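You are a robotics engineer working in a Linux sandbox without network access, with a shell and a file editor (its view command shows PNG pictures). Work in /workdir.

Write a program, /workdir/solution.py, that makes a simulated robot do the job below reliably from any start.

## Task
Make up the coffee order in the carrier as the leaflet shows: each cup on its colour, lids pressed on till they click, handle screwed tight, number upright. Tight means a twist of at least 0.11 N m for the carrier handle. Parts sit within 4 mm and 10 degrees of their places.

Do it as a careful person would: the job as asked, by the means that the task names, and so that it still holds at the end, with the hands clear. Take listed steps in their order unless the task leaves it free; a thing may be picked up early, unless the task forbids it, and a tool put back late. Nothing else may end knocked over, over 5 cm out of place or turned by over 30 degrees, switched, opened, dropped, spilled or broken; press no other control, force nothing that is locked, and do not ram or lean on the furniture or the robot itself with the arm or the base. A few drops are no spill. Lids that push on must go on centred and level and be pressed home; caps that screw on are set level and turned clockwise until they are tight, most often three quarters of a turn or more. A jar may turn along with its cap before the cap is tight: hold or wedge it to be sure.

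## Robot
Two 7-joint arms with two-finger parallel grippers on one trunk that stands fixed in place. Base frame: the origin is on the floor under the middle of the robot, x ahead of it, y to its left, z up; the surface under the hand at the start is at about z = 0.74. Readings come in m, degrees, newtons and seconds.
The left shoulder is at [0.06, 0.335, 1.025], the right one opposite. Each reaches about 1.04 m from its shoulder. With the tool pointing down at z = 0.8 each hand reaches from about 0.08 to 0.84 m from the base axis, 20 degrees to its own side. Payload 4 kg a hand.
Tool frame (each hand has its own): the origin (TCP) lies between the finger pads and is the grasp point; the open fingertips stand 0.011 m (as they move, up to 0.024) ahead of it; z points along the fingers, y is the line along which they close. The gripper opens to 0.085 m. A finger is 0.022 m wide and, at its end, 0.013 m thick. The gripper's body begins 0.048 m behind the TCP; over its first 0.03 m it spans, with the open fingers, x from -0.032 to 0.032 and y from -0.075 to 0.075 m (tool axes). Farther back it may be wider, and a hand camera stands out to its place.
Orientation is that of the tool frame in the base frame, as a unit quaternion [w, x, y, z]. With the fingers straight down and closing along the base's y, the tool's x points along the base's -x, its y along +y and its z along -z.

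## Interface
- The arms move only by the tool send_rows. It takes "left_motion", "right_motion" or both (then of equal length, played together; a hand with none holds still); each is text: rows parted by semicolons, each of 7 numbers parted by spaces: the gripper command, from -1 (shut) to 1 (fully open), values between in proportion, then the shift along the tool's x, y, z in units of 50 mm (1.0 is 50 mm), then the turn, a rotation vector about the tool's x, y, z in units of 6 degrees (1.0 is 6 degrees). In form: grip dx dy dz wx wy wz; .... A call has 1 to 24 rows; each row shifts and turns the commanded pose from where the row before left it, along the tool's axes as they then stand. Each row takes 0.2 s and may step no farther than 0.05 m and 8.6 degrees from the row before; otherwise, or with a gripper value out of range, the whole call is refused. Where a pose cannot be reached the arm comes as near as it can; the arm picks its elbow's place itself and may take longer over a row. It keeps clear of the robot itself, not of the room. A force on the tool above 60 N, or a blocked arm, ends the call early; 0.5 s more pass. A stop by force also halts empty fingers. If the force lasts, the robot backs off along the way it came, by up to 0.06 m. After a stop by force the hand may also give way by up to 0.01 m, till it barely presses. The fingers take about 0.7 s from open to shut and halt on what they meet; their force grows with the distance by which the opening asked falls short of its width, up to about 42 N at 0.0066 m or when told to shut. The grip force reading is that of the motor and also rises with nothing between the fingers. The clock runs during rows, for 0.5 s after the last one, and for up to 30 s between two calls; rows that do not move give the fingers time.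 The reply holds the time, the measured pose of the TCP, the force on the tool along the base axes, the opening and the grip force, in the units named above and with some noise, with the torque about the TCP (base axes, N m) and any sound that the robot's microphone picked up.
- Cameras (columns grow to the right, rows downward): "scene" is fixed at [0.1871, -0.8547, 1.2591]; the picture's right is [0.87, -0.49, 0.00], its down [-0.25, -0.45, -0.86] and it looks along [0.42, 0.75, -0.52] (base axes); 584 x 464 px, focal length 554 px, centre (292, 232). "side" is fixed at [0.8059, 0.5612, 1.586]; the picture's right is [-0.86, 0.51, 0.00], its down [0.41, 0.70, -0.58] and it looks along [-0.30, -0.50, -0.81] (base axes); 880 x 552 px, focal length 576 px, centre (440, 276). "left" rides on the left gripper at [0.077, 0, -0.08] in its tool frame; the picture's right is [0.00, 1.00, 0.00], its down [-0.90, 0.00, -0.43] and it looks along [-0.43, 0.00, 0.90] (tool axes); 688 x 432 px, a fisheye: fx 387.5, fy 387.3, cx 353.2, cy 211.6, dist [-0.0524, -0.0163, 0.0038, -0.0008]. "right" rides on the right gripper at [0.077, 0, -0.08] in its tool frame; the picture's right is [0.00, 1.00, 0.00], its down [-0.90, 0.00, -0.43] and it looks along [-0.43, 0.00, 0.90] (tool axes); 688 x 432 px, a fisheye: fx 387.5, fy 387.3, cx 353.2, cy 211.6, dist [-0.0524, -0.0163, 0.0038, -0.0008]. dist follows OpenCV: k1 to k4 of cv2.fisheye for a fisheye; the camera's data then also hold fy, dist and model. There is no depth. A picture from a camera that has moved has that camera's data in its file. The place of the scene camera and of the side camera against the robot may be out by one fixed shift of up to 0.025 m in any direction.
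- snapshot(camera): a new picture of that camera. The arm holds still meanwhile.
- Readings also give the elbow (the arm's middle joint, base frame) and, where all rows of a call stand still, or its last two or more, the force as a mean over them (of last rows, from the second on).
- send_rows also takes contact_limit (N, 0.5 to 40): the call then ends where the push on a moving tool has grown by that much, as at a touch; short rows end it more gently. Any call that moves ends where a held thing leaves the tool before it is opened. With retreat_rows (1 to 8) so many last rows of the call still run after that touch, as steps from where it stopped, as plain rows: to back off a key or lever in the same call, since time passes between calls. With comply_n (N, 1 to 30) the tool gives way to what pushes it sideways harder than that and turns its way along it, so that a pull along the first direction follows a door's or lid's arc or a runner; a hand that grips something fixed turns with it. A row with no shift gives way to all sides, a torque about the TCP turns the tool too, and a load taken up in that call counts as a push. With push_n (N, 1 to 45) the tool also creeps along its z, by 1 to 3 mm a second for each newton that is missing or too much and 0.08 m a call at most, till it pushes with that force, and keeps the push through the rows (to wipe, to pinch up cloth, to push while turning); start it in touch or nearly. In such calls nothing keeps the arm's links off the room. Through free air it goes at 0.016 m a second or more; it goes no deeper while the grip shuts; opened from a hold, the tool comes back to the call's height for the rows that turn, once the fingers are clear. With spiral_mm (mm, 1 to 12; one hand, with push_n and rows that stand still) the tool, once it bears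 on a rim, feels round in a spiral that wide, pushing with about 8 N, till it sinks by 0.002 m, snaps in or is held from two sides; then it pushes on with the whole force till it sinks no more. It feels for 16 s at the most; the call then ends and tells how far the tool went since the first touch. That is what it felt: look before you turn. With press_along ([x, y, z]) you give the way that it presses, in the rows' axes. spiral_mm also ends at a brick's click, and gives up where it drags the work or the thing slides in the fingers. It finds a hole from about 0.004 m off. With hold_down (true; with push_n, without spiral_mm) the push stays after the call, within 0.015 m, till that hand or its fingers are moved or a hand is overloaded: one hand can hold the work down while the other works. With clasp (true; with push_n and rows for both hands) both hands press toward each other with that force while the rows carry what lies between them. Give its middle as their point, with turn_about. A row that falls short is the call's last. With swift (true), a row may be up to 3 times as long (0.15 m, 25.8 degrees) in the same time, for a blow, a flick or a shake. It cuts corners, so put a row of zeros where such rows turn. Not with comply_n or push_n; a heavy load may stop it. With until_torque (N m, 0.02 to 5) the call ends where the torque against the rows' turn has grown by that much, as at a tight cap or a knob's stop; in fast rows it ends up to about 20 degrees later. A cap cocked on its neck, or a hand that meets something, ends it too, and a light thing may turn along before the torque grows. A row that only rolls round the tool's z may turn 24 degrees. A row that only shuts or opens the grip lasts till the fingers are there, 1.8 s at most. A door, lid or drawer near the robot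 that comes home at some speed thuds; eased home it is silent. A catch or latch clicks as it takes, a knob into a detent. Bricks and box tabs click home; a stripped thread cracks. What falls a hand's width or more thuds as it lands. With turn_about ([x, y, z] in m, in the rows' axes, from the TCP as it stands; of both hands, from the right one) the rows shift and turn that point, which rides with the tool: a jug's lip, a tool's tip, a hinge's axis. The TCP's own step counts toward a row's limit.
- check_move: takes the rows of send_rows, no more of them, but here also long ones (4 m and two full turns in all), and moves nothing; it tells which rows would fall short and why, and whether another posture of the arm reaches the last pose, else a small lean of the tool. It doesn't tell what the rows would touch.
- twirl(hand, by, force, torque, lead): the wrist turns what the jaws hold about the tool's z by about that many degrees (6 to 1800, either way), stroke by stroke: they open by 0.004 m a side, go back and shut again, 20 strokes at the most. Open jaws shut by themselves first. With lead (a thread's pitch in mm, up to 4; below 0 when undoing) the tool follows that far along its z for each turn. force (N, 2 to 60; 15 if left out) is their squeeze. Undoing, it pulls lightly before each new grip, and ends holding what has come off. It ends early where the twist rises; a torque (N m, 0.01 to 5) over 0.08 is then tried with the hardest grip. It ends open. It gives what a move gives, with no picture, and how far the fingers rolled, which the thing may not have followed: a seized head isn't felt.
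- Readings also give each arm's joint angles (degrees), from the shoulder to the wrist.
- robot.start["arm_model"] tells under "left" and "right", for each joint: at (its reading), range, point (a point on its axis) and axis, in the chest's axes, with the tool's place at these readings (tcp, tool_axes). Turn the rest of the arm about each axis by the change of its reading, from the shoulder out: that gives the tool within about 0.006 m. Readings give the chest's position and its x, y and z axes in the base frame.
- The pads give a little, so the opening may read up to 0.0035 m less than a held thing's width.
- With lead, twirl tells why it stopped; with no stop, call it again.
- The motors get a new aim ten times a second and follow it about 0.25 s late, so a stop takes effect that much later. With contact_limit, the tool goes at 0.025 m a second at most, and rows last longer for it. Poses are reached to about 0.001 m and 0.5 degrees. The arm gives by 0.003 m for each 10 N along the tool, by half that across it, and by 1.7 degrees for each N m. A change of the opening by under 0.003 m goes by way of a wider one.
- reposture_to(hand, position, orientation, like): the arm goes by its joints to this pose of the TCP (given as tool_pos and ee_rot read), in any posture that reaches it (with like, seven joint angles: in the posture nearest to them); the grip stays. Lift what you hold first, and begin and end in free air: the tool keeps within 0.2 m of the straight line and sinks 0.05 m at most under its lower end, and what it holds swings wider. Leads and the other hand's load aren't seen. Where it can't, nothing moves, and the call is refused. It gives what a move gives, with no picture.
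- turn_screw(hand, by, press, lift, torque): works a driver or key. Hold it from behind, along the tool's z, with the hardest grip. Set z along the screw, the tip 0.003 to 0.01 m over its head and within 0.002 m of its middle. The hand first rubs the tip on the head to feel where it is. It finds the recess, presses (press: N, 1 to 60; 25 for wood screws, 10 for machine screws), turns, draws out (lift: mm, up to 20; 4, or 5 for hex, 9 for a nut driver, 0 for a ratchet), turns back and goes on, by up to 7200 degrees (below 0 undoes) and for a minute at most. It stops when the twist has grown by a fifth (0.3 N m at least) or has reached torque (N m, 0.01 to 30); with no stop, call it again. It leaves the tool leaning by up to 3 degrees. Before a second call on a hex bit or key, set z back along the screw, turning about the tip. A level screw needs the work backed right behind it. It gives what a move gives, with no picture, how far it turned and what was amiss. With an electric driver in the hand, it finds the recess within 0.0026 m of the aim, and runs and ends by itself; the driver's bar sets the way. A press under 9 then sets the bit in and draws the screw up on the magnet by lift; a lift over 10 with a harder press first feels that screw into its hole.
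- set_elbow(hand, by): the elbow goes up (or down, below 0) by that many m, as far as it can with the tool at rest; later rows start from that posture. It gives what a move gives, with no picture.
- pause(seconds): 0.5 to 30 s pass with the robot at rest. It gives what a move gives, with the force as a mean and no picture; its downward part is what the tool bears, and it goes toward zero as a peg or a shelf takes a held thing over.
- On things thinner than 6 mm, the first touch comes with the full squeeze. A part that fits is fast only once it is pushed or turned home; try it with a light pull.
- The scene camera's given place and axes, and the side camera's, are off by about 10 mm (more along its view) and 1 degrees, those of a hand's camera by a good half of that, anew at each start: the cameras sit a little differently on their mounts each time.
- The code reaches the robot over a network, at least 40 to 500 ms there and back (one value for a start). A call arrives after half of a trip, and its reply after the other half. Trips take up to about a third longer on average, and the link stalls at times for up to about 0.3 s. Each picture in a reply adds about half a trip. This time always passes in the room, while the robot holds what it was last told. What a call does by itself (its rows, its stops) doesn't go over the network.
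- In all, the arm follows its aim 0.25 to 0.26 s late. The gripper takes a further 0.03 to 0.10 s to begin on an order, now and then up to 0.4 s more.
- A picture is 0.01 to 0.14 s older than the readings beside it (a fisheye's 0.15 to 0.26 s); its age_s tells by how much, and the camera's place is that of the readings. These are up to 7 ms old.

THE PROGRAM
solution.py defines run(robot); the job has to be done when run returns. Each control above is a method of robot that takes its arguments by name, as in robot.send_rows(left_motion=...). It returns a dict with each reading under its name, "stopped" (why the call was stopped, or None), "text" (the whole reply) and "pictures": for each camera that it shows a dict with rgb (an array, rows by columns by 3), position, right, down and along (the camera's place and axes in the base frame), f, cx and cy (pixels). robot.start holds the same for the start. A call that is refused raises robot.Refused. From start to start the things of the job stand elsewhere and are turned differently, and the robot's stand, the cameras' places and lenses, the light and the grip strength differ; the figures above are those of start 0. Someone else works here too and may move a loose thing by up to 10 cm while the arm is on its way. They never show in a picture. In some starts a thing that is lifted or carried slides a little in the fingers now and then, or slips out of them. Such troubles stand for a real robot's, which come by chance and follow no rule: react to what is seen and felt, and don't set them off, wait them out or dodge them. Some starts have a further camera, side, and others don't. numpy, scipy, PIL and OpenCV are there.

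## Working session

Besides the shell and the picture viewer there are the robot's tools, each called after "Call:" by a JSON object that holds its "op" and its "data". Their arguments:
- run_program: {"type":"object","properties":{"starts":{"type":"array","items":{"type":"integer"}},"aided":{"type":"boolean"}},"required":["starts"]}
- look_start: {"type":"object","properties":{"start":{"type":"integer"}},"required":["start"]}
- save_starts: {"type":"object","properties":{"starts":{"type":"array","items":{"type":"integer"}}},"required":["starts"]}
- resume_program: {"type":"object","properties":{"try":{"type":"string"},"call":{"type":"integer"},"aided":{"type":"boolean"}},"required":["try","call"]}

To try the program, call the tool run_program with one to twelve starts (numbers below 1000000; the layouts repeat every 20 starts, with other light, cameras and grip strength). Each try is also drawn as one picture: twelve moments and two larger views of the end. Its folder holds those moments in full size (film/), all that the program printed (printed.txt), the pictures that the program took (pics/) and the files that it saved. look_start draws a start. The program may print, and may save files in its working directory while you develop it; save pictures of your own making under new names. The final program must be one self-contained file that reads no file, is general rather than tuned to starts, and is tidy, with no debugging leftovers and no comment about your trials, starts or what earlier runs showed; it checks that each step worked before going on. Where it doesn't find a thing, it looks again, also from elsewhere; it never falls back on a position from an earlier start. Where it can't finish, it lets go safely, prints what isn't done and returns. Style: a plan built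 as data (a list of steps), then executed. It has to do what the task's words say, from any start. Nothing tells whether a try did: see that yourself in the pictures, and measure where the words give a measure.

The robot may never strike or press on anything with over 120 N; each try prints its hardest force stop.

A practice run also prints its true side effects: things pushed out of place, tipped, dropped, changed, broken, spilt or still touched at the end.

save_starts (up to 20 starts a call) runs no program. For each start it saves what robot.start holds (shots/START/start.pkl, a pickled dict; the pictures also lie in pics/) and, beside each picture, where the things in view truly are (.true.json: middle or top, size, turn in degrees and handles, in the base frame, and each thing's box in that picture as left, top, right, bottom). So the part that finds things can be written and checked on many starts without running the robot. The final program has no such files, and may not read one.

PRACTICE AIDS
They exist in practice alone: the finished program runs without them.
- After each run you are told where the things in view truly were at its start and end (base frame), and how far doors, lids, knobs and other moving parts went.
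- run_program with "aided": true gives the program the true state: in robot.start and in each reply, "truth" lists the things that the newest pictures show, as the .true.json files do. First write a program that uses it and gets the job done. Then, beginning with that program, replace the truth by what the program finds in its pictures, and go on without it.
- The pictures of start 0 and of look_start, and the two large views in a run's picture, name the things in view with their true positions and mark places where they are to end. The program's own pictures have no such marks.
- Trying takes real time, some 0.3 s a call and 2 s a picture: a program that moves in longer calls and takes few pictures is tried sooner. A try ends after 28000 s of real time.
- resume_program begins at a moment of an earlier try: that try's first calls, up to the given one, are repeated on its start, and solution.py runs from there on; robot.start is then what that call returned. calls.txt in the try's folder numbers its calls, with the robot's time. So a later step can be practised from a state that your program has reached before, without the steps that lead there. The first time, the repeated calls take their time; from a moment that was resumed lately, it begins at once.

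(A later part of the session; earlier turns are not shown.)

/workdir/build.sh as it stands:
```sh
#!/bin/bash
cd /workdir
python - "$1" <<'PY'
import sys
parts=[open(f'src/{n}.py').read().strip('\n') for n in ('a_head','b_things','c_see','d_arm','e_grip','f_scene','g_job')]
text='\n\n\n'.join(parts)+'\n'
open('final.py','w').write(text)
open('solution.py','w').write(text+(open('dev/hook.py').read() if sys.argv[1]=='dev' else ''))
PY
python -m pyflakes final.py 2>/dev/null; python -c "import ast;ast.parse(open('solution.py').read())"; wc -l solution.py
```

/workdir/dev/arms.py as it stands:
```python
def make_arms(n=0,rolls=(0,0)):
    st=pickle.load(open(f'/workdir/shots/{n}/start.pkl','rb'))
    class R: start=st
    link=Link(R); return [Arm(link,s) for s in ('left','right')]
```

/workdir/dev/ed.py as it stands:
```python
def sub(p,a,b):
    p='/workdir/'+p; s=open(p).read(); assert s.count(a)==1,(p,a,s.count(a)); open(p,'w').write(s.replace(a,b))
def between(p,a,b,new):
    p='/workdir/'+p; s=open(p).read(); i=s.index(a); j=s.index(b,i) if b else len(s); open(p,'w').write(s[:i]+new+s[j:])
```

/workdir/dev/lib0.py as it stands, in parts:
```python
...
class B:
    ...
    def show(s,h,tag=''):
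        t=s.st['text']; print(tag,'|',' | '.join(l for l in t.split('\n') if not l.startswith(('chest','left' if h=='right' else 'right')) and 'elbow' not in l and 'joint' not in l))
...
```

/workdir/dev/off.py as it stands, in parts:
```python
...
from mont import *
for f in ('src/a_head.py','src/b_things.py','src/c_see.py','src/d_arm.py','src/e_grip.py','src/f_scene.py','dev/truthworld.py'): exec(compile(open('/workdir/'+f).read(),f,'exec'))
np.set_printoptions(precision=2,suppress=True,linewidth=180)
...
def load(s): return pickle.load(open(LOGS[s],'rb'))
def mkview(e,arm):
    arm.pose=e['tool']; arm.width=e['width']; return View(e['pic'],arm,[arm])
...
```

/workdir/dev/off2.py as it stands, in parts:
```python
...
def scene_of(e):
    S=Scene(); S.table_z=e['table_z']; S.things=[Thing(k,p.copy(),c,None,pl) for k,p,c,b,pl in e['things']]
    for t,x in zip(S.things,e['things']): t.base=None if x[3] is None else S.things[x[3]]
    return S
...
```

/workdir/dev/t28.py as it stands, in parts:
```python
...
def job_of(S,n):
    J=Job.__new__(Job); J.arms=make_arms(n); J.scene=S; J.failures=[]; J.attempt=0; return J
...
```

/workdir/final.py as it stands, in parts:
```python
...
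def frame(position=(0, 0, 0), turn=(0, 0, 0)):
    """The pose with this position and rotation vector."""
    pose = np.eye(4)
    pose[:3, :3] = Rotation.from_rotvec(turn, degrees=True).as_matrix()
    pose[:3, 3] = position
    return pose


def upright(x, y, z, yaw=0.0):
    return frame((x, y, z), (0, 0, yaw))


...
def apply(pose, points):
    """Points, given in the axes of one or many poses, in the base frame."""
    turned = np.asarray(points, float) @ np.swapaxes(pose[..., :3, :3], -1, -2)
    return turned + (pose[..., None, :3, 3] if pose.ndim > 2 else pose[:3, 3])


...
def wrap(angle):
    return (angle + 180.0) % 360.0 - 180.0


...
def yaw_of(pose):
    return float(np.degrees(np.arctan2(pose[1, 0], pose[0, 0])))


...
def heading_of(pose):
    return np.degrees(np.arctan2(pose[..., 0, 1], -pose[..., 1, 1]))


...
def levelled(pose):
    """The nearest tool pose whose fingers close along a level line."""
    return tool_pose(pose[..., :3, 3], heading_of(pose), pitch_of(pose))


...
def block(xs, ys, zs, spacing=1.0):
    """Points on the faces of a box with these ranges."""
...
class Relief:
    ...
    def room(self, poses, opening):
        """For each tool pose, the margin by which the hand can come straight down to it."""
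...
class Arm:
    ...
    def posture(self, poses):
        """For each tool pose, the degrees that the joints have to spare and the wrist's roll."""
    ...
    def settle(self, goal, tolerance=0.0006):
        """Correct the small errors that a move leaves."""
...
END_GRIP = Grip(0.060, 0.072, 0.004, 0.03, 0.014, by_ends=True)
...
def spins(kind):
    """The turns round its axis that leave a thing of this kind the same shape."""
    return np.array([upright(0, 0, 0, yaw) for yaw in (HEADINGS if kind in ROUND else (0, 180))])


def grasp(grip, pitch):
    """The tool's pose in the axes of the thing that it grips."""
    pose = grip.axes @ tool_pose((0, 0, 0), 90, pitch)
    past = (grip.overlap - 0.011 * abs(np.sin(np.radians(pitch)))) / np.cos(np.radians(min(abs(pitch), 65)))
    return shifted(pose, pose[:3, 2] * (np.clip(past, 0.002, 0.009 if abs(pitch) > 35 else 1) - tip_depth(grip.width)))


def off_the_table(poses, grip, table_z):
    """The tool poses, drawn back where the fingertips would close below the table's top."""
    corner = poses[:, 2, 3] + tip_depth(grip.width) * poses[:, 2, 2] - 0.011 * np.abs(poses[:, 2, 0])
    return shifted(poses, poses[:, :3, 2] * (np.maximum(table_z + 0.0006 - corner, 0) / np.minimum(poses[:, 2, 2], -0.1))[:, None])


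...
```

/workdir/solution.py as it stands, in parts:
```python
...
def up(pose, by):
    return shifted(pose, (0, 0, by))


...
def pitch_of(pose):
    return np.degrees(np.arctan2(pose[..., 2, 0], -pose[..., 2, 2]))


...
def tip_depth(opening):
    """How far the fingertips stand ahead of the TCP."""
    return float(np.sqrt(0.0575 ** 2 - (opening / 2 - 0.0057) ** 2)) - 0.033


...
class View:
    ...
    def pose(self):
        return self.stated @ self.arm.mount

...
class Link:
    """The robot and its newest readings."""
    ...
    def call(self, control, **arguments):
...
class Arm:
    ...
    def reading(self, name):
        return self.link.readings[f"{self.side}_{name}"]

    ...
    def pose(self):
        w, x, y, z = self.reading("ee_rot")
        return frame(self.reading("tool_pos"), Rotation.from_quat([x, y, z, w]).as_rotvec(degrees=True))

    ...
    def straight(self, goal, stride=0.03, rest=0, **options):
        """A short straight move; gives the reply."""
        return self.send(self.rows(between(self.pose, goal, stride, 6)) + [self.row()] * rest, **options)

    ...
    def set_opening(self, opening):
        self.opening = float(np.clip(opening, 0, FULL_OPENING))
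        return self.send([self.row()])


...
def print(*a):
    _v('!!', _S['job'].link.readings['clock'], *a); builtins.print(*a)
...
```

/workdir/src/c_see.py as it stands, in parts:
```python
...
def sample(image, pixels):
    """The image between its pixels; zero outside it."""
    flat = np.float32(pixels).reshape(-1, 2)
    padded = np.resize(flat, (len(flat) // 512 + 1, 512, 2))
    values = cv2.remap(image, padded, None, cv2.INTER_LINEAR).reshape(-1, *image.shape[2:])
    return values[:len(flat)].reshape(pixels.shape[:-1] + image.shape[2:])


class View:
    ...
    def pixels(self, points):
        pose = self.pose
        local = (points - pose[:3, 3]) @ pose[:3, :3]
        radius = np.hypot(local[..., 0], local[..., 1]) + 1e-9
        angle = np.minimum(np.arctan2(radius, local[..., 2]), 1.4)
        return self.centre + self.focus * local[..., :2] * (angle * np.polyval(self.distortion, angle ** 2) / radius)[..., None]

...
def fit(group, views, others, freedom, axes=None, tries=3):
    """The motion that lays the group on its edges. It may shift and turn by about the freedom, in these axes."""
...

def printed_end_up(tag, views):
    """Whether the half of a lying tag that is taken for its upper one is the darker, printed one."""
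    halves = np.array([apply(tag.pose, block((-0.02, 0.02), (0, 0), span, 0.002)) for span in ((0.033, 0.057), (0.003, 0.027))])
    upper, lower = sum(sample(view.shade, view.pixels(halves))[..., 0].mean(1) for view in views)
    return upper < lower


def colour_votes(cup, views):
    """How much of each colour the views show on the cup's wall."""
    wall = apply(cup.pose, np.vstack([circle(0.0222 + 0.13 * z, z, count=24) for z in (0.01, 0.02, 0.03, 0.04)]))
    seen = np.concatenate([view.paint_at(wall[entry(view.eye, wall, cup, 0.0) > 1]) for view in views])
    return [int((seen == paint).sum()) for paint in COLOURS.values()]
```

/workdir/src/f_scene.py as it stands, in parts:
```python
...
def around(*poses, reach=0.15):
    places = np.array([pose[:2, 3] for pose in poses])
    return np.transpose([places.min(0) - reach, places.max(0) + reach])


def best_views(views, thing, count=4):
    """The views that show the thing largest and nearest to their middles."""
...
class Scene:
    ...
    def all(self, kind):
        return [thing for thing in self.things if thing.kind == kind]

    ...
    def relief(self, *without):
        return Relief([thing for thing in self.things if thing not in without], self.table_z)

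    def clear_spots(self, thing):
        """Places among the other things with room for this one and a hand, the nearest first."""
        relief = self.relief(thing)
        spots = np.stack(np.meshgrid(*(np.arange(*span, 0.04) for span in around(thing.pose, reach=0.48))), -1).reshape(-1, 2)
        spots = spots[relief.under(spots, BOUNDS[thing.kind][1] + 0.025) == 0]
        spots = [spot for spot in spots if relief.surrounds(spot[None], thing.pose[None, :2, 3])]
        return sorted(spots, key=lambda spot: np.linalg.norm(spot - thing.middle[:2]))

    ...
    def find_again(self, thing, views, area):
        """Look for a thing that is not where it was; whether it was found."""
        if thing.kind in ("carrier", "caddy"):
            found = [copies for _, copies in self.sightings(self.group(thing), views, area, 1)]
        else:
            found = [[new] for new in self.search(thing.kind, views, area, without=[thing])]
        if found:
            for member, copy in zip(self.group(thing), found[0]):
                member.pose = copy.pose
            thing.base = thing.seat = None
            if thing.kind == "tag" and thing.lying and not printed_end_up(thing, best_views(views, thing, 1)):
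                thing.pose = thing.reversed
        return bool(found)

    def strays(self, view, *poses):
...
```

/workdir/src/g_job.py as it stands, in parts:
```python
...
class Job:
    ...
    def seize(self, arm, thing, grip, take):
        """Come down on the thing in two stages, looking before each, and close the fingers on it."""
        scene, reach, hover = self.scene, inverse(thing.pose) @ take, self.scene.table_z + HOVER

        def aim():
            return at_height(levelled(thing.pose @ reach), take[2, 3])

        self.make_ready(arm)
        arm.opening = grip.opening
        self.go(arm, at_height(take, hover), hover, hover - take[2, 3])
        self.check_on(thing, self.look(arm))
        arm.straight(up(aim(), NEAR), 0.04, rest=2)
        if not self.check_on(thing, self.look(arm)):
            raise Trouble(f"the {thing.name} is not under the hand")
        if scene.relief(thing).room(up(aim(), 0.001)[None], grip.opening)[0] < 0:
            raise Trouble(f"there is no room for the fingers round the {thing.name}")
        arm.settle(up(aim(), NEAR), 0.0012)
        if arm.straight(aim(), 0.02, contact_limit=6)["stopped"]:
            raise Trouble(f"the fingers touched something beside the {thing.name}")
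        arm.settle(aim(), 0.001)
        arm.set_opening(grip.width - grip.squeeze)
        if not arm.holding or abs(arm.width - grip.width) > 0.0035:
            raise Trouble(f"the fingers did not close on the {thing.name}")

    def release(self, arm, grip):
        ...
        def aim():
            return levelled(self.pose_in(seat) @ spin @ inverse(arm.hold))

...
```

```bash
cd /workdir; for s in 103 112; do echo == $s; awk '/FORCED DROP/{c++} c>=1' runs/028_start$s/verbose.txt | grep -v "track carrier\|track caddy" | grep -v "  look" | grep -v "track.* False" | sed 's/\[[0-9., ]*\] by/by/' | cut -c1-130 | head -75; done
```

```text
== 103
  FORCED DROP biscuit [ 0.57  -0.418  0.829]
!! 175.7 put in the biscuits: the right hand did not arrive: forced drop
     presence biscuit 0.0 err [  5.8 -34.9  16.3] tilt 0.0/90 yaw -174.0
     find_again biscuit True by [ -4.7  35.  -17.5] err [ 1.1  0.1 -1.1] tilt 88.4/90 yaw -126.9
biscuit ->  (-0.074, -0.101, 0.005) right p0 score 5.4 186.0
     track biscuit True by [ 0.4 -0.  -0. ] err [1.7 0.1 0.3] tilt 0.7/0 yaw 0.5
     track biscuit True by [ 0.3 -0.1 -0. ] err [1.7 0.2 0.3] tilt 1.4/0 yaw 0.3
    gripped 0.028 13.0
    > send_rows 203.0 ['stopped in row 15 (right hand): the held thing left the tool; the commanded pose is now th']
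!! 203.0 put in the biscuits: the right hand did not arrive: stopped in row 15 (right hand): the held thing left the tool; the com
     presence biscuit 0.0 err [-75.1  41.8  25.3] tilt 0.0/90 yaw 11.0
     find_again biscuit False by [0. 0. 0.] err [-75.1  41.8  25.3] tilt 0.0/90 yaw 11.0
     presence biscuit 0.0 err [-75.1  41.8  25.3] tilt 0.0/90 yaw 11.0
     presence biscuit 0.0 err [-75.1  41.8  25.3] tilt 0.0/90 yaw 11.0
     find_again biscuit True by [ 76.5 -41.  -25.1] err [1.4 0.8 0.2] tilt 87.3/90 yaw -179.2
DETOUR biscuit [ 0.786 -0.298  0.747] tilt 87>87 right p-20 score -3.1
     track biscuit True by [-1.4  0.4 -1.7] err [ 0.   1.2 -1.4] tilt 87.4/90 yaw 179.7
     track biscuit True by [-1.1 -0.6 -0.3] err [-1.1  0.6 -1.7] tilt 89.1/90 yaw 179.2
    gripped 0.0599 12.6
    > send_rows 246.4 ['stopped in row 5 (right hand): ']
     find_again biscuit True by [ 0.6  1.4 -3.7] err [0.7 0.8 0. ] tilt 89.7/90 yaw 0.4
!! 259.7 put in the biscuits: the biscuit had to be set aside first
DETOUR biscuit [ 0.547 -0.379  0.755] tilt 88>88 right p-18 score -1.1
     track biscuit True by [ 2.1 -0.7 -1.5] err [ 3.2 -0.6 -2.7] tilt 88.7/90 yaw -15.9
     track biscuit True by [1.2 0.7 0.9] err [ 4.4  0.1 -1.8] tilt 89.9/90 yaw 10.3
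    gripped 0.0599 13.0
    > send_rows 288.3 ['stopped in row 5 (right hand): ']
     find_again biscuit True by [ -7.4   5.1 -12.5] err [ 0.3 -0.  -1.7] tilt 91.3/90 yaw 1.8
!! 299.1 put in the biscuits: the biscuit had to be set aside first
biscuit ->  (-0.074, -0.101, 0.005) right p54 score -3.4 299.1
     track biscuit True by [ 0.8  0.4 -0.2] err [ 1.2  0.4 -1.9] tilt 88.2/90 yaw -179.9
     track biscuit True by [-0.1  0.6 -0.4] err [ 1.   1.  -2.3] tilt 86.1/90 yaw -179.8
    gripped 0.0279 13.2
  FORCED DROP biscuit [ 0.476 -0.231  0.865]
!! 320.7 put in the biscuits: the right hand did not arrive: forced drop
     presence biscuit 0.17 err [-33.1   9.6  21.3] tilt 0.0/95 yaw -64.0
     find_again biscuit False by [0. 0. 0.] err [-33.1   9.6  21.3] tilt 0.0/95 yaw -64.0
     presence biscuit 0.17 err [-33.1   9.6  21.3] tilt 0.0/95 yaw -64.0
     presence biscuit 0.19 err [-33.1   9.6  21.3] tilt 0.0/95 yaw -64.0
     find_again biscuit True by [ 33.3  -9.2 -24.4] err [ 0.2  0.4 -3.1] tilt 89.5/95 yaw -178.4
!! 337.0 put in the biscuits: no hand can bring the biscuit to its place
DETOUR biscuit [ 0.557 -0.318  0.747] tilt 90>90 right p0 score 3.3
     track biscuit True by [-0.5 -1.  -0.8] err [ 0.2 -0.2 -0.7] tilt 90.8/90 yaw -179.4
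     track biscuit True by [-0.5 -0.3 -1.5] err [-0.2 -0.5 -2.3] tilt 91.7/90 yaw -179.3
    gripped 0.0278 16.2
    > send_rows 386.0 ['stopped in row 5 (right hand): ']
     find_again biscuit True by [ 1.8  1.  -2.5] err [ 1.6 -1.4 -0.2] tilt 89.2/90 yaw -0.1
!! 397.0 put in the biscuits: the biscuit had to be set aside first
biscuit ->  (0.074, -0.101, 0.005) left p34 score -0.5 397.0
     track biscuit True by [-1.6  2.5  0.4] err [0.1 1.1 0.2] tilt 89.5/90 yaw -0.0
     track biscuit True by [-0.1 -0.2 -0.4] err [-0.   1.  -0.3] tilt 89.0/90 yaw 0.2
    gripped 0.0282 15.6
     track_held biscuit None ['slide 0.0 x-0.0 t0.0', 0.57] by [-0.   0.5  0. ] err [-0.3  0.3  1.7] tilt 0.1/179 yaw -2.4
    > send_rows 429.9 ['stopped in row 9 (left hand): ']
    lowered [ 0.1 -1.1  1.5] 429.9
     track biscuit True by [-1.8 -0.  -0. ] err [-1.3  0.1  0.3] tilt 3.3/180 yaw -1.7
!! 434.5 put in the biscuits: no hand can bring the biscuit to its place
!! 434.5 put in the biscuits: no hand can bring the biscuit to its place
!! 434.5 put in the biscuits: no hand can bring the biscuit to its place
!! 434.5 FAILED put in the biscuits
tag ->  (0, -0.101, 0.005) right p0 score 5.3 434.5
     track tag True by [ 0.1  0.1 -0. ] err [ 1.3 -0.3  0.3] tilt 0.4/0 yaw 0.6
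     track tag True by [ 0.   0.2 -0. ] err [ 1.6 -0.2  0.3] tilt 1.2/0 yaw 0.4
    gripped 0.0501 12.8
  FORCED DROP tag [ 0.606 -0.313  0.824]
!! 492.4 put in the number tag: the right hand did not arrive: forced drop
     presence tag 0.0 err [ 89.4 -44.6  43.3] tilt 1.2/90 yaw -11.5
     find_again tag True by [-89.7  44.6 -43.6] err [-0.3 -0.1 -0.3] tilt 94.2/90 yaw -1.1
DETOUR tag [ 0.589 -0.359  0.748] tilt 94>94 right p2 score 4.0
     track tag True by [ 0.9 -0.6 -1.9] err [ 0.6 -0.7 -2.2] tilt 93.1/90 yaw 0.5
     track tag True by [ 0.1 -0.8  0.6] err [ 0.7 -1.5 -1.6] tilt 90.6/90 yaw 0.0
!! 522.0 put in the number tag: the fingers did not close on the tag
     find_again tag True by [ 3.1  3.5 -0.4] err [-0.2 -0.  -2. ] tilt 91.8/90 yaw 1.1
DETOUR tag [ 0.593 -0.304  0.746] tilt 92>92 right p2 score 4.3
     track tag True by [-0.1 -0.2 -0.9] err [-0.2 -0.2 -2.8] tilt 92.9/90 yaw 1.2
== 112
  FORCED DROP biscuit [ 0.494 -0.242  0.84 ]
!! 191.0 put in the biscuits: the right hand did not arrive: forced drop
     presence biscuit 0.0 err [  2.5 -42.9  16. ] tilt 0.0/90 yaw -7.0
     find_again biscuit True by [ -2.4  43.9 -17.2] err [ 0.1  1.  -1.2] tilt 92.1/90 yaw -61.6
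biscuit ->  (0.074, -0.101, 0.005) right p0 score 4.2 202.3
     track biscuit True by [ 0.3 -0.1 -0. ] err [1.5 0.2 0. ] tilt 0.5/0 yaw 0.4
     track biscuit True by [ 0.2 -0.1 -0. ] err [1.3 0.1 0. ] tilt 0.7/0 yaw 0.5
    gripped 0.0283 9.8
    > send_rows 220.7 ['stopped in row 20 (right hand): the held thing left the tool; the commanded pose is now th']
!! 220.7 put in the biscuits: the right hand did not arrive: stopped in row 20 (right hand): the held thing left the tool; the com
     presence biscuit 0.0 err [-46.   79.5   0. ] tilt 0.0/0 yaw 90.0
     find_again biscuit False by [0. 0. 0.] err [-46.   79.5   0. ] tilt 0.0/0 yaw 90.0
     presence biscuit 0.0 err [-46.   79.5   0. ] tilt 0.0/0 yaw 90.0
     presence biscuit 0.0 err [-46.   79.5   0. ] tilt 0.0/0 yaw 90.0
     find_again biscuit False by [0. 0. 0.] err [-46.   79.5   0. ] tilt 0.0/0 yaw 90.0
     presence biscuit 0.0 err [-46.   79.5   0. ] tilt 0.0/0 yaw 90.0
     presence biscuit 0.0 err [-46.   79.5   0. ] tilt 0.0/0 yaw 90.0
     presence biscuit 0.0 err [-46.   79.5   0. ] tilt 0.0/0 yaw 90.0
     find_again biscuit True by [ 47.8 -79.4   0. ] err [1.8 0.1 0. ] tilt 0.0/0 yaw 179.0
biscuit ->  (0.074, -0.101, 0.005) right p-8 score 5.2 243.3
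     track biscuit True by [-1.4 -0.   0. ] err [0.4 0.1 0. ] tilt 0.0/0 yaw 178.9
     track biscuit True by [-0.3 -0.1  0. ] err [0.2 0.  0. ] tilt 0.0/0 yaw 179.5
    gripped 0.0281 9.8
     track_held biscuit None ['slide 0.0 x-0.0 t0.0', 0.81] by [0.9 0.4 0. ] err [ 0.1  0.5 -0.3] tilt 0.9/0 yaw -179.9
    > send_rows 269.6 ['stopped in row 9 (right hand): ']
    lowered [ 0.4  0.6 -0. ] 269.6
     track biscuit True by [ 0.7  0.1 -0. ] err [1.2 0.  0. ] tilt 1.2/0 yaw -179.9
!! 274.3 put in the biscuits: no hand can bring the biscuit to its place
!! 274.3 put in the biscuits: no hand can bring the biscuit to its place
!! 274.3 put in the biscuits: no hand can bring the biscuit to its place
!! 274.3 put in the biscuits: no hand can bring the biscuit to its place
!! 274.3 put in the biscuits: no hand can bring the biscuit to its place
!! 274.3 put in the biscuits: no hand can bring the biscuit to its place
!! 274.3 put in the biscuits: no hand can bring the biscuit to its place
!! 274.3 put in the biscuits: no hand can bring the biscuit to its place
!! 274.3 FAILED put in the biscuits
tag ->  (0, -0.101, 0.005) right p0 score 4.9 274.3
     track tag True by [ 0.2 -0.  -0. ] err [0.9 0.3 0. ] tilt 0.4/0 yaw 0.4
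     track tag True by [ 0.1  0.1 -0. ] err [0.6 0.1 0. ] tilt 0.5/0 yaw 0.5
    gripped 0.0502 9.6
  FORCED DROP tag [ 0.556 -0.186  0.835]
!! 323.0 put in the number tag: the right hand did not arrive: forced drop
     presence tag 0.0 err [ 78.1 -61.6  43. ] tilt 0.5/90 yaw -15.4
     find_again tag True by [-78.6  62.  -43.7] err [-0.5  0.4 -0.7] tilt 92.9/90 yaw 0.0
DETOUR tag [ 0.737 -0.149  0.747] tilt 93>93 right p3 score 3.5
     track tag True by [ 0.5 -0.1 -0.5] err [ 0.   0.3 -1.2] tilt 93.5/90 yaw -0.5
     track tag True by [-0.2 -0.1  0.8] err [-0.2  0.2 -0.4] tilt 92.0/90 yaw -0.3
!! 354.7 put in the number tag: the fingers did not close on the tag
     find_again tag True by [ 6.3 -2.3 -0.1] err [ 6.  -3.1 -0.4] tilt 90.2/90 yaw 90.1
DETOUR tag [ 0.748 -0.262  0.744] tilt 90>90 right p-2 score 0.8
     track tag True by [-1.9  9.9 -0.6] err [ 4.2  6.9 -1. ] tilt 90.1/90 yaw 90.3
     track tag True by [ 3.   0.6 -0.7] err [ 7.2  7.5 -1.7] tilt 89.4/90 yaw 89.9
!! 389.5 put in the number tag: the fingers did not close on the tag
     find_again tag True by [-10.  -12.2   2.7] err [-1.8 -5.7  1. ] tilt 90.5/90 yaw 89.6
DETOUR tag [ 0.739 -0.172  0.744] tilt 90>90 right p0 score 0.9
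     track tag True by [-2.6 10.4 -0.5] err [-4.4  4.7  0.5] tilt 90.8/90 yaw 89.8
     track tag True by [5.5 2.  3.3] err [1.  6.6 3.8] tilt 91.4/90 yaw 90.6
!! 426.2 put in the number tag: the fingers did not close on the tag
     find_again tag True by [  5.6 -10.1  -4.4] err [ 6.6 -4.4 -0.6] tilt 88.8/90 yaw 90.1
DETOUR tag [ 0.747 -0.261  0.744] tilt 89>89 right p-2 score 0.8
     track tag True by [-8.8  8.6 -1.9] err [-2.2  4.2 -2.5] tilt 90.1/90 yaw 90.1
!! 460.4 put in the number tag: the fingers did not close on the tag
     find_again tag True by [ 2.  -2.1  1.2] err [-0.2  0.  -1.3] tilt 92.6/90 yaw 0.2
DETOUR tag [ 0.737 -0.196  0.747] tilt 93>93 right p3 score 2.5
     track tag True by [-0.2 -0.1 -0.3] err [-0.3 -0.1 -1.7] tilt 93.9/90 yaw 0.2
     track tag True by [ 0.3 -0.   1.4] err [-0.  -0.1 -0.3] tilt 92.1/90 yaw 0.1
!! 492.3 put in the number tag: the fingers did not close on the tag
     find_again tag True by [ 0.3 -0.2 -0.9] err [ 0.2  0.7 -1.2] tilt 92.0/90 yaw 0.3
DETOUR tag [ 0.737 -0.144  0.746] tilt 92>92 right p2 score 2.8
     track tag True by [ 0.  -0.1 -0.3] err [ 0.3  0.6 -1.4] tilt 92.4/90 yaw 0.1
     track tag True by [-0.2 -0.2  0.9] err [ 0.1  0.4 -0.5] tilt 92.1/90 yaw 0.0
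    > send_rows 520.2 ['stopped in row 1 (right hand): the held thing left the tool; the commanded pose is now the']
!! 520.2 put in the number tag: the fingers did not close on the tag
     find_again tag True by [ 6.5 -1.5  0.1] err [ 6.6 -3.1 -0.4] tilt 89.5/90 yaw 89.5
DETOUR tag [ 0.747 -0.205  0.744] tilt 90>90 right p-1 score 0.9
```

```bash
cd /workdir; awk '/FORCED DROP tag/{c++} c>=1' runs/028_start112/verbose.txt | head -16 | cut -c1-150; awk '$2>340 && $2<358 || $3>340 && $3<358' runs/028_start112/calls.txt | cut -c1-200 | head -30; head -3 runs/028_start112/calls.txt
```

```text
  FORCED DROP tag [ 0.556 -0.186  0.835]
!! 323.0 put in the number tag: the right hand did not arrive: forced drop
  look 41 right 330.4 [0.474 0.037 0.947] h66 p10 [ 26  33 -20  83   8  56  18]
     track carrier True [0.87] by [0.2 0.2 0. ] err [1.  0.1 0.5] tilt 0.0/0 yaw 0.0
  look 42 right 334.7 [ 0.628 -0.275  0.945] h30 p10 [-2 34 -9 79  1 58 24]
     track caddy True [0.63] by [0.6 0.3 0. ] err [1.4 0.3 1.5] tilt 0.0/0 yaw 0.4
  look 43 right 337.7 [ 0.604 -0.2    0.963] h38 p10 [  3  32 -12  80   2  58  23]
     presence tag 0.0 err [ 78.1 -61.6  43. ] tilt 0.5/90 yaw -15.4
     find_again tag True [0.83, 0.07, 0.0, 0.0, 0.2, 0.13, 0.31, 0.34, 0.21, 0.33, 0.21, 0.12, 0.21] by [-78.6  62.  -43.7] err [-0.5  0.4 -0.7] tilt 
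DETOUR tag [ 0.737 -0.149  0.747] tilt 93>93 right p3 score 3.5
  look 44 right 347.4 [ 0.515 -0.188  0.911] h15 p3 [13 28 -5 95  3 53 -4]
     track tag True [0.86] by [ 0.5 -0.1 -0.5] err [ 0.   0.3 -1.2] tilt 93.5/90 yaw -0.5
  look 45 right 350.1 [ 0.516 -0.188  0.797] h14 p3 [ 14  39  -3 102   4  35  -6]
     track tag True [0.89] by [-0.2 -0.1  0.8] err [-0.2  0.2 -0.4] tilt 92.0/90 yaw -0.3
!! 354.7 put in the number tag: the fingers did not close on the tag
  look 46 right 361.4 [0.486 0.024 0.947] h16 p10 [ 39  31  -4  82   7  57 -30]
171 345.3 s check_move
172 347.4 s send_rows
173 347.6 s snapshot
174 350.1 s send_rows
175 350.3 s snapshot
176 353.4 s send_rows
177 354.7 s send_rows
178 355.8 s send_rows
179 357.3 s send_rows
1 0.4 s check_move
2 5.9 s send_rows
3 7.8 s send_rows
```

```bash
cd /workdir; ./build.sh final >/dev/null; cat >> solution.py <<'E'

def run(robot):
    link = Link(robot); arm = Arm(link, 'right'); arm.opening = 0.072
    def say(t): print(t, np.round(arm.pose[:3, 3], 4), f'p{pitch_of(arm.pose):.1f}', arm.width, arm.reading('grip_force'), arm.reading('contact_force'), 'tip z', round(arm.pose[2,3]-tip_depth(arm.width),4))
    def snap(n): cv2.imwrite(f'x{n}.png', link.call('snapshot', camera='right')['pictures']['right']['rgb'][..., ::-1])
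    say('start'); p0 = arm.pose; snap(0)
    arm.straight(up(p0, -0.01), 0.002, contact_limit=3); say('touch'); p1 = arm.pose
    for dz in (0.003, 0.0015, 0.0):
        arm.straight(up(p1, dz), rest=2); say(f'at {dz}')
        for o in (0.066, 0.062, 0.058, 0.055):
            arm.set_opening(o); say(f'  close {o}')
        snap(int(dz*10000)+1)
        arm.set_opening(0.072)
E
```

```text
(no output)
```

Call:
{"op": "resume_program", "data": {"try": "runs/028_start112", "call": 176, "aided": true}}

```text
start 112: the program ran to its end; ended at 376 s after 23 calls; force stops 0; side effects: none; picture: runs/029_start112/film.png
truly, at the start (base frame, m): cup carrier middle [0.448, 0.017, 0.754], turned -89.0 degrees; red espresso cup middle [0.424, 0.202, 0.771], turned 179.0 degrees; green espresso cup middle [0.438, 0.409, 0.771], turned 103.0 degrees; blue espresso cup middle [0.39, 0.285, 0.771], turned -100.0 degrees; yellow espresso cup middle [0.708, 0.381, 0.771], turned -88.0 degrees; milk portion middle [0.621, 0.259, 0.753], turned -169.0 degrees; wrapped biscuit middle [0.61, -0.317, 0.784], turned -91.0 degrees; milk portion middle [0.618, 0.169, 0.753], turned 56.0 degrees; wrapped biscuit middle [0.609, -0.382, 0.784], turned -91.0 degrees; number tag middle [0.611, -0.245, 0.784], turned -91.0 degrees; espresso lid middle [0.377, -0.194, 0.748], turned -19.0 degrees; espresso lid middle [0.419, -0.4, 0.748], turned -153.0 degrees; espresso lid middle [0.626, -0.076, 0.748], turned -68.0 degrees; espresso lid middle [0.493, -0.277, 0.748], turned -20.0 degrees; carrier handle middle [0.713, -0.363, 0.797], turned -55.0 degrees; wooden caddy middle [0.61, -0.287, 0.755], turned -91.0 degrees
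truly, at the end (base frame, m): cup carrier middle [0.448, 0.017, 0.754], turned -89.0 degrees; red espresso cup middle [0.424, 0.202, 0.771], turned 179.0 degrees; green espresso cup middle [0.438, 0.409, 0.771], turned 103.0 degrees; blue espresso cup middle [0.39, 0.285, 0.771], turned -100.0 degrees; yellow espresso cup middle [0.708, 0.381, 0.771], turned -88.0 degrees; milk portion middle [0.621, 0.259, 0.753], turned -169.0 degrees; wrapped biscuit middle [0.365, -0.059, 0.775], turned -89.0 degrees; milk portion middle [0.618, 0.169, 0.753], turned 56.0 degrees; wrapped biscuit middle [0.473, -0.191, 0.745], turned -176.0 degrees; number tag middle [0.478, -0.231, 0.75], turned 7.0 degrees; espresso lid middle [0.377, -0.194, 0.748], turned -19.0 degrees; espresso lid middle [0.419, -0.4, 0.748], turned -153.0 degrees; espresso lid middle [0.626, -0.076, 0.748], turned -68.0 degrees; espresso lid middle [0.493, -0.286, 0.748], turned -20.0 degrees; carrier handle middle [0.463, 0.017, 0.815], turned -14.0 degrees; wooden caddy middle [0.61, -0.287, 0.755], turned -91.0 degrees
start [ 0.5163 -0.1875  0.763 ] p2.4 0.0634 0.2 [-0.2, 0.2, -0.5] tip z 0.7447
touch [ 0.516  -0.1868  0.756 ] p2.4 0.0725 0.1 [-0.7, 0.4, 0.4] tip z 0.7403
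at 0.003 [ 0.5154 -0.1871  0.7588] p2.4 0.0725 0.1 [-0.3, -0.3, 0.9] tip z 0.7431
  close 0.066 [ 0.5154 -0.1871  0.7588] p2.4 0.0663 0.1 [0.5, -0.5, -0.2] tip z 0.7413
  close 0.062 [ 0.5154 -0.1871  0.7588] p2.4 0.0621 0.0 [0.5, -0.2, 0.3] tip z 0.7402
  close 0.058 [ 0.5156 -0.1872  0.7597] p2.5 0.0586 0.9 [1.2, -0.1, 1.7] tip z 0.7403
  close 0.055 [ 0.5158 -0.1869  0.7605] p2.4 0.0552 1.6 [-0.6, -0.1, 3.0] tip z 0.7403
at 0.0015 [ 0.5156 -0.1877  0.7558] p2.4 0.0728 0.0 [-0.7, 0.8, -0.4] tip z 0.7402
  close 0.066 [ 0.5161 -0.1875  0.7578] p2.4 0.0664 1.2 [-0.2, -0.2, 3.0] tip z 0.7403
  close 0.062 [ 0.5164 -0.1875  0.7586] p2.4 0.0625 3.2 [-1.6, -0.3, 6.1] tip z 0.7401
  close 0.058 [ 0.5165 -0.1875  0.7602] p2.3 0.0568 0.5 [-1.3, -1.3, 1.7] tip z 0.7404
  close 0.055 [ 0.5167 -0.1874  0.7604] p2.3 0.0554 0.1 [-0.2, 0.0, 2.6] tip z 0.7403
at 0.0 [ 0.5165 -0.1874  0.7566] p2.3 0.0722 0.1 [0.2, 0.2, 0.0] tip z 0.7408
  close 0.066 [ 0.5168 -0.187   0.7576] p2.3 0.0664 1.3 [-0.1, -0.1, 2.2] tip z 0.7401
  close 0.062 [ 0.5171 -0.1869  0.7588] p2.3 0.0612 1.7 [-0.9, -0.5, 4.5] tip z 0.74
  close 0.058 [ 0.5171 -0.1865  0.7596] p2.4 0.0589 2.7 [-0.5, -1.1, 7.2] tip z 0.7402
  close 0.055 [ 0.5171 -0.1865  0.7602] p2.5 0.0562 2.8 [0.8, 0.7, 7.2] tip z 0.7402
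```

```bash
cd /workdir; ls runs/029_start112; python - <<'E'
import cv2,numpy as np,glob
fs=[f'/workdir/runs/029_start112/x{n}.png' for n in (0,31,16,1)]
ims=[cv2.imread(f) for f in fs]
cv2.imwrite('/workdir/v/show.png',np.vstack([np.hstack(ims[:2]),np.hstack(ims[2:])]))
E
```

```text
calls.txt
film
film.png
pics
printed.txt
solution.py
x0.png
x1.png
x16.png
x31.png
```

View /workdir/v/show.png

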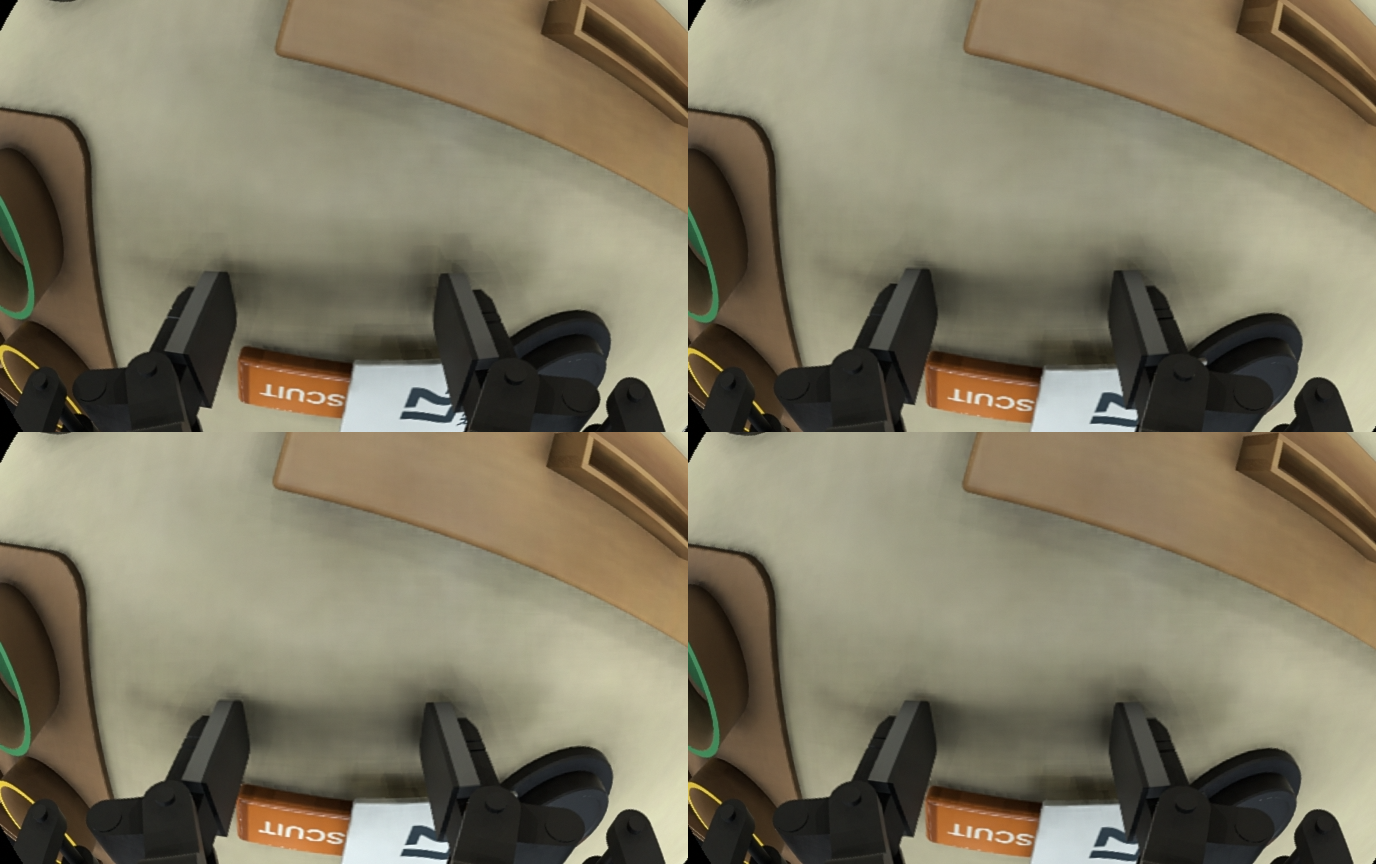

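```bash
cd /workdir; cat > /tmp/e4.py <<'E'
exec(open('/workdir/dev/ed.py').read())
G,F,C='src/g_job.py','src/f_scene.py','src/c_see.py'
sub(G,'''        arm.settle(aim(), 0.001)
''','''        arm.settle(aim(), 0.001)
        if thing.kind == "tag" and thing.lying:     # so thin that the fingertips must close along the table
            arm.straight(up(aim(), -0.008), 0.002, contact_limit=2)
            arm.straight(up(arm.pose, 0.001))
''')
sub(F,'''            if thing.kind == "tag" and thing.lying and not printed_end_up(thing, best_views(views, thing, 1)):
                thing.pose = thing.reversed
        return bool(found)
''','''            if thing.kind == "tag" and thing.lying:
                self.orient(thing, best_views(views, thing, 2))
        return bool(found)

    def orient(self, tag, views):
        """Settle which way a lying tag points: it is nearly square, and the half with the number is the darker one."""
        copies = [replace(tag, pose=upright(*tag.middle, yaw) @ frame(-tag.middle) @ tag.pose) for yaw in (0, 90)]
        others = [thing for thing in self.things if thing is not tag]
        fits = [fit([copy], views, others, (0.005, 0.005, 0, 0, 0, 3)) for copy in copies]
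        best = np.argmax([result.support for result in fits])
        tag.pose = fits[best].motion @ copies[best].pose
        halves = np.array([apply(tag.pose, block((-0.02, 0.02), (0, 0), span, 0.002)) for span in ((0.033, 0.057), (0.003, 0.027))])
        upper, lower = sample(views[-1].shade, views[-1].pixels(halves))[..., 0].mean(1)
        if upper > lower:
            tag.pose = tag.reversed
''')
between(C,'def printed_end_up','def colour_votes','')
E
python /tmp/e4.py; ./build.sh dev; cat > dev/t35.py <<'E'
__name__='x'
exec(open('/workdir/dev/t28.py').read())
import re
L=load('028_start112')
lines=open('/workdir/runs/028_start112/verbose.txt').read().split('\n'); n=0
for ln in lines:
    m=re.match(r'  look (\d+)',ln)
    if m: n=int(m[1])
    if 'find_again tag True' in ln:
        e=L[n]; S=scene_of(e); th=S.things[e['errand']]; t=[t for t in e['truth'] if 'tag' in t['name']][0]
        ok=S.find_again(th,[mkview(e,L=L)],around(frame(t['centre']),reach=0.06)); print(n,ok,((th.middle-t['centre'])*1000).round(1),round(wrap(yaw_of(th.pose)-t['yaw'])),t['tilt'],SUP[-2:])
e=L[34]; S=scene_of(e); th=[b for b in S.all('biscuit') if not b.seat][0]; print(th.pose,[(t.name,t.middle) for t in S.things if np.linalg.norm(t.middle-th.middle)<0.2]); relief=S.relief(th); J=job_of(S,12)
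spots=S.clear_spots(th); print(len(spots))
for pitch in (0,20,-20,35,-35):
    g=END_GRIP; takes=off_the_table(levelled(th.pose@spins('biscuit')@grasp(g,pitch)),g,S.table_z); print(pitch,pitch_of(takes).round(),relief.room(takes,g.opening))
E
python dev/t35.py; grep -n "look" runs/028_start112/verbose.txt | sed -n 28,40p
```

```text
1784 solution.py
43 True [1.5 0.9 1.1] 0 90 [0.5, 0.69]
47 True [-0.3  1.  -1.5] 0 90 [0.87, 0.57]
51 True [ 0.2  0.2 -1.1] 0 90 [0.82, 0.59]
55 True [ 0.2 -0.9 -2.2] 0 90 [0.86, 0.59]
59 True [-0.1  0.1 -1.3] 0 90 [0.84, 0.61]
63 True [ 0.3  0.7 -1. ] 0 90 [0.83, 0.61]
67 True [ 0.4  0.6 -1.4] 0 90 [0.88, 0.62]
71 True [ 0.1  0.7 -0.6] 0 90 [0.84, 0.58]
75 True [-0.4  0.  -1.3] 0 90 [0.8, 0.59]
80 True [0.8 0.7 0.1] 0 90 [0.6, 0.81]
[[ 0.019 -1.     0.     0.43 ]
 [ 1.     0.019  0.    -0.174]
 [ 0.     0.     1.     0.74 ]
 [ 0.     0.     0.     1.   ]] [('carrier', array([0.45 , 0.017, 0.755])), ('tag', array([ 0.612, -0.245,  0.784])), ('biscuit', array([ 0.43 , -0.174,  0.77 ])), ('biscuit', array([ 0.492, -0.198,  0.753])), ('lid', array([ 0.494, -0.277,  0.748])), ('lid', array([ 0.377, -0.192,  0.748])), ('handle', array([0.464, 0.017, 0.815]))]
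24
0 [-15. -15.] [0.008 0.012]
20 [5. 5.] [0.004 0.008]
-20 [-35. -35.] [0.008 0.018]
35 [20. 20.] [0.012 0.012]
-35 [-50. -50.] [-1. -1.]
56:  look 27 right 210.1 [ 0.612 -0.318  0.848] h-1 p-0 [-1 44 -4 79  3 57 -4]
60:  look 28 right 214.6 [ 0.612 -0.316  0.812] h-1 p-0 [-1 46 -4 80  3 53 -4]
63:  look 29 right 226.8 [0.485 0.022 0.945] h16 p10 [ 37  31  -6  83   9  56 -32]
65:  look 30 right 230.2 [ 0.407 -0.089  0.964] h11 p10 [ 33  14  -6 106   8  50 -32]
68:  look 31 right 235.6 [ 0.39  -0.069  0.964] h81 p10 [ 14  17 -23 104   0  52  45]
72:  look 32 right 243.3 [ 0.397 -0.116  0.964] h-58 p10 [  44   17    6  102    9   61 -101]
78:  look 33 right 250.8 [ 0.433 -0.174  0.91 ] h-1 p-8 [ 15  27  -6  98   0  61 -22]
80:  look 34 right 253.0 [ 0.433 -0.175  0.834] h-1 p-8 [ 16  34  -5 104   0  49 -22]
83:  look 35 right 259.2 [ 0.432 -0.174  0.799] h-0 p-8 [ 16  37  -5 105   0  44 -21]
84:  look 36 right 263.4 [ 0.367 -0.058  0.865] h1 p-8 [ 32  31  -7 102  -1  53 -37]
89:  look 37 right 272.2 [ 0.366 -0.057  0.839] h1 p-7 [ 33  33  -7 104   0  47 -37]
102:  look 38 right 307.0 [ 0.612 -0.245  0.909] h-0 p-0 [  7  40  -1  73   1  66 -10]
105:  look 39 right 309.7 [ 0.612 -0.246  0.845] h-0 p-0 [  7  44  -1  77   1  57 -10]
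```

```bash
cd /workdir; cat > dev/t36.py <<'E'
__name__='x'
exec(open('/workdir/dev/t28.py').read())
L=load('028_start112'); S=scene_of(L[38]); th=[b for b in S.all('biscuit') if not b.seat][0]; print(th.pose,th.middle); relief=S.relief(th); J=job_of(S,12)
spots=S.clear_spots(th); print(len(spots))
for pitch in (0,20,-20,35,-35):
    g=END_GRIP; takes=off_the_table(levelled(th.pose@spins('biscuit')@grasp(g,pitch)),g,S.table_z); print(pitch,pitch_of(takes).round(),heading_of(takes).round(),relief.room(takes,g.opening),[a.posture(takes)[0].round() for a in J.arms])
print([(t.name,t.middle) for t in S.things])
E
python dev/t36.py; awk '/FORCED DROP/{c++} c>=1' runs/028_start105/verbose.txt | grep -v "track carrier\|track caddy" | grep -v "  look.*p\(25\|5\) " | sed 's/\[[0-9., ]*\] by/by/' | cut -c1-130 | head -24
```

```text
[[ 0.024 -0.994  0.111  0.489]
 [-0.033 -0.112 -0.993 -0.168]
 [ 0.999  0.02  -0.036  0.754]
 [ 0.     0.     0.     1.   ]] [ 0.492 -0.198  0.753]
20
0 [   1. -179.] [-174. -174.] [-1. -1.] [array([  28., -522.]), array([ 27., -40.])]
20 [  21. -159.] [-174. -174.] [-1. -1.] [array([ -70., -355.]), array([ 16., -40.])]
-20 [-19. 161.] [-174. -174.] [-1. -1.] [array([  41., -664.]), array([   7., -197.])]
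35 [  36. -144.] [-174. -174.] [-1. -1.] [array([-216., -214.]), array([  8., -32.])]
-35 [-34. 146.] [-174. -174.] [-1. -1.] [array([  39., -734.]), array([ -29., -289.])]
[('carrier', array([0.45 , 0.017, 0.755])), ('leaflet', array([ 0.857, -0.024,  0.873])), ('caddy', array([ 0.611, -0.287,  0.757])), ('tag', array([ 0.612, -0.245,  0.784])), ('biscuit', array([ 0.366, -0.058,  0.775])), ('biscuit', array([ 0.492, -0.198,  0.753])), ('lid', array([ 0.494, -0.277,  0.748])), ('lid', array([ 0.377, -0.192,  0.748])), ('lid', array([ 0.42 , -0.4  ,  0.748])), ('lid', array([ 0.627, -0.076,  0.748])), ('milk', array([0.617, 0.169, 0.753])), ('milk', array([0.621, 0.259, 0.753])), ('handle', array([0.465, 0.017, 0.815])), ('green cup', array([0.438, 0.409, 0.771])), ('red cup', array([0.424, 0.202, 0.771])), ('yellow cup', array([0.709, 0.38 , 0.771])), ('blue cup', array([0.391, 0.286, 0.771]))]
  FORCED DROP biscuit [ 0.606 -0.244  0.84 ]
!! 212.1 put in the biscuits: the right hand did not arrive: forced drop
  look 24 right 220.3 [0.575 0.    0.948] h57 p10 [ 11  44 -39  68  25  65   8]
  look 25 right 225.1 [ 0.625 -0.233  0.955] h34 p10 [-12  38 -35  77  20  61  10]
     track biscuit False by [0. 0. 0.] err [ -1.7   0.5 -16.5] tilt 0.0/0 yaw 97.0
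     find_again biscuit False by [0. 0. 0.] err [ -1.7   0.5 -16.5] tilt 0.0/0 yaw 97.0
  look 26 right 231.0 [ 0.602 -0.22   0.957] h105 p10 [-18  48 -54  68  28  78  75]
     track biscuit False by [0. 0. 0.] err [ -1.7   0.5 -16.5] tilt 0.0/0 yaw 97.0
     find_again biscuit False by [0. 0. 0.] err [ -1.7   0.5 -16.5] tilt 0.0/0 yaw 97.0
  look 27 right 240.1 [ 0.625 -0.259  0.956] h-36 p10 [  3  35 -13  76  17  63 -57]
     track biscuit False by [0. 0. 0.] err [ -1.7   0.5 -16.5] tilt 0.0/0 yaw 97.0
     find_again biscuit False by [0. 0. 0.] err [ -1.7   0.5 -16.5] tilt 0.0/0 yaw 97.0
  look 28 left 252.5 [0.417 0.152 0.995] h40 p10 [ 28  13  -6 101  12  62 -80]
  look 32 right 272.6 [ 0.415 -0.151  0.994] h-40 p10 [ 10  15 -30 101  19  64 -88]
     find_again biscuit False by [0. 0. 0.] err [ -1.7   0.5 -16.5] tilt 0.0/0 yaw 97.0
!! 284.8 put in the biscuits: the biscuit is not to be seen
  look 36 right 303.5 [ 0.585 -0.016  0.947] h7 p10 [ 14  44 -38  68  34  68 -46]
  look 37 right 309.1 [ 0.568 -0.375  1.087] h-27 p10 [-24  23 -34  74  19  77 -37]
     track biscuit True by [7.5 0.4 0. ] err [  5.8   0.9 -16.5] tilt 0.0/0 yaw 98.3
biscuit ->  (-0.074, -0.101, 0.005) right p0 score 6.1 309.1
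  look 38 right 315.1 [ 0.613 -0.245  0.91 ] h-89 p-0 [  -2   42  -20   72   14   67 -107]
     track biscuit True by [-1.8  0.9  0. ] err [  4.1   1.7 -16.5] tilt 0.0/0 yaw 98.2
  look 39 right 317.9 [ 0.612 -0.243  0.83 ] h-89 p0 [   0   47  -17   78   15   56 -108]
     track biscuit True by [0.1 0.3 0. ] err [  4.2   2.  -16.5] tilt 0.0/0 yaw 98.3
```

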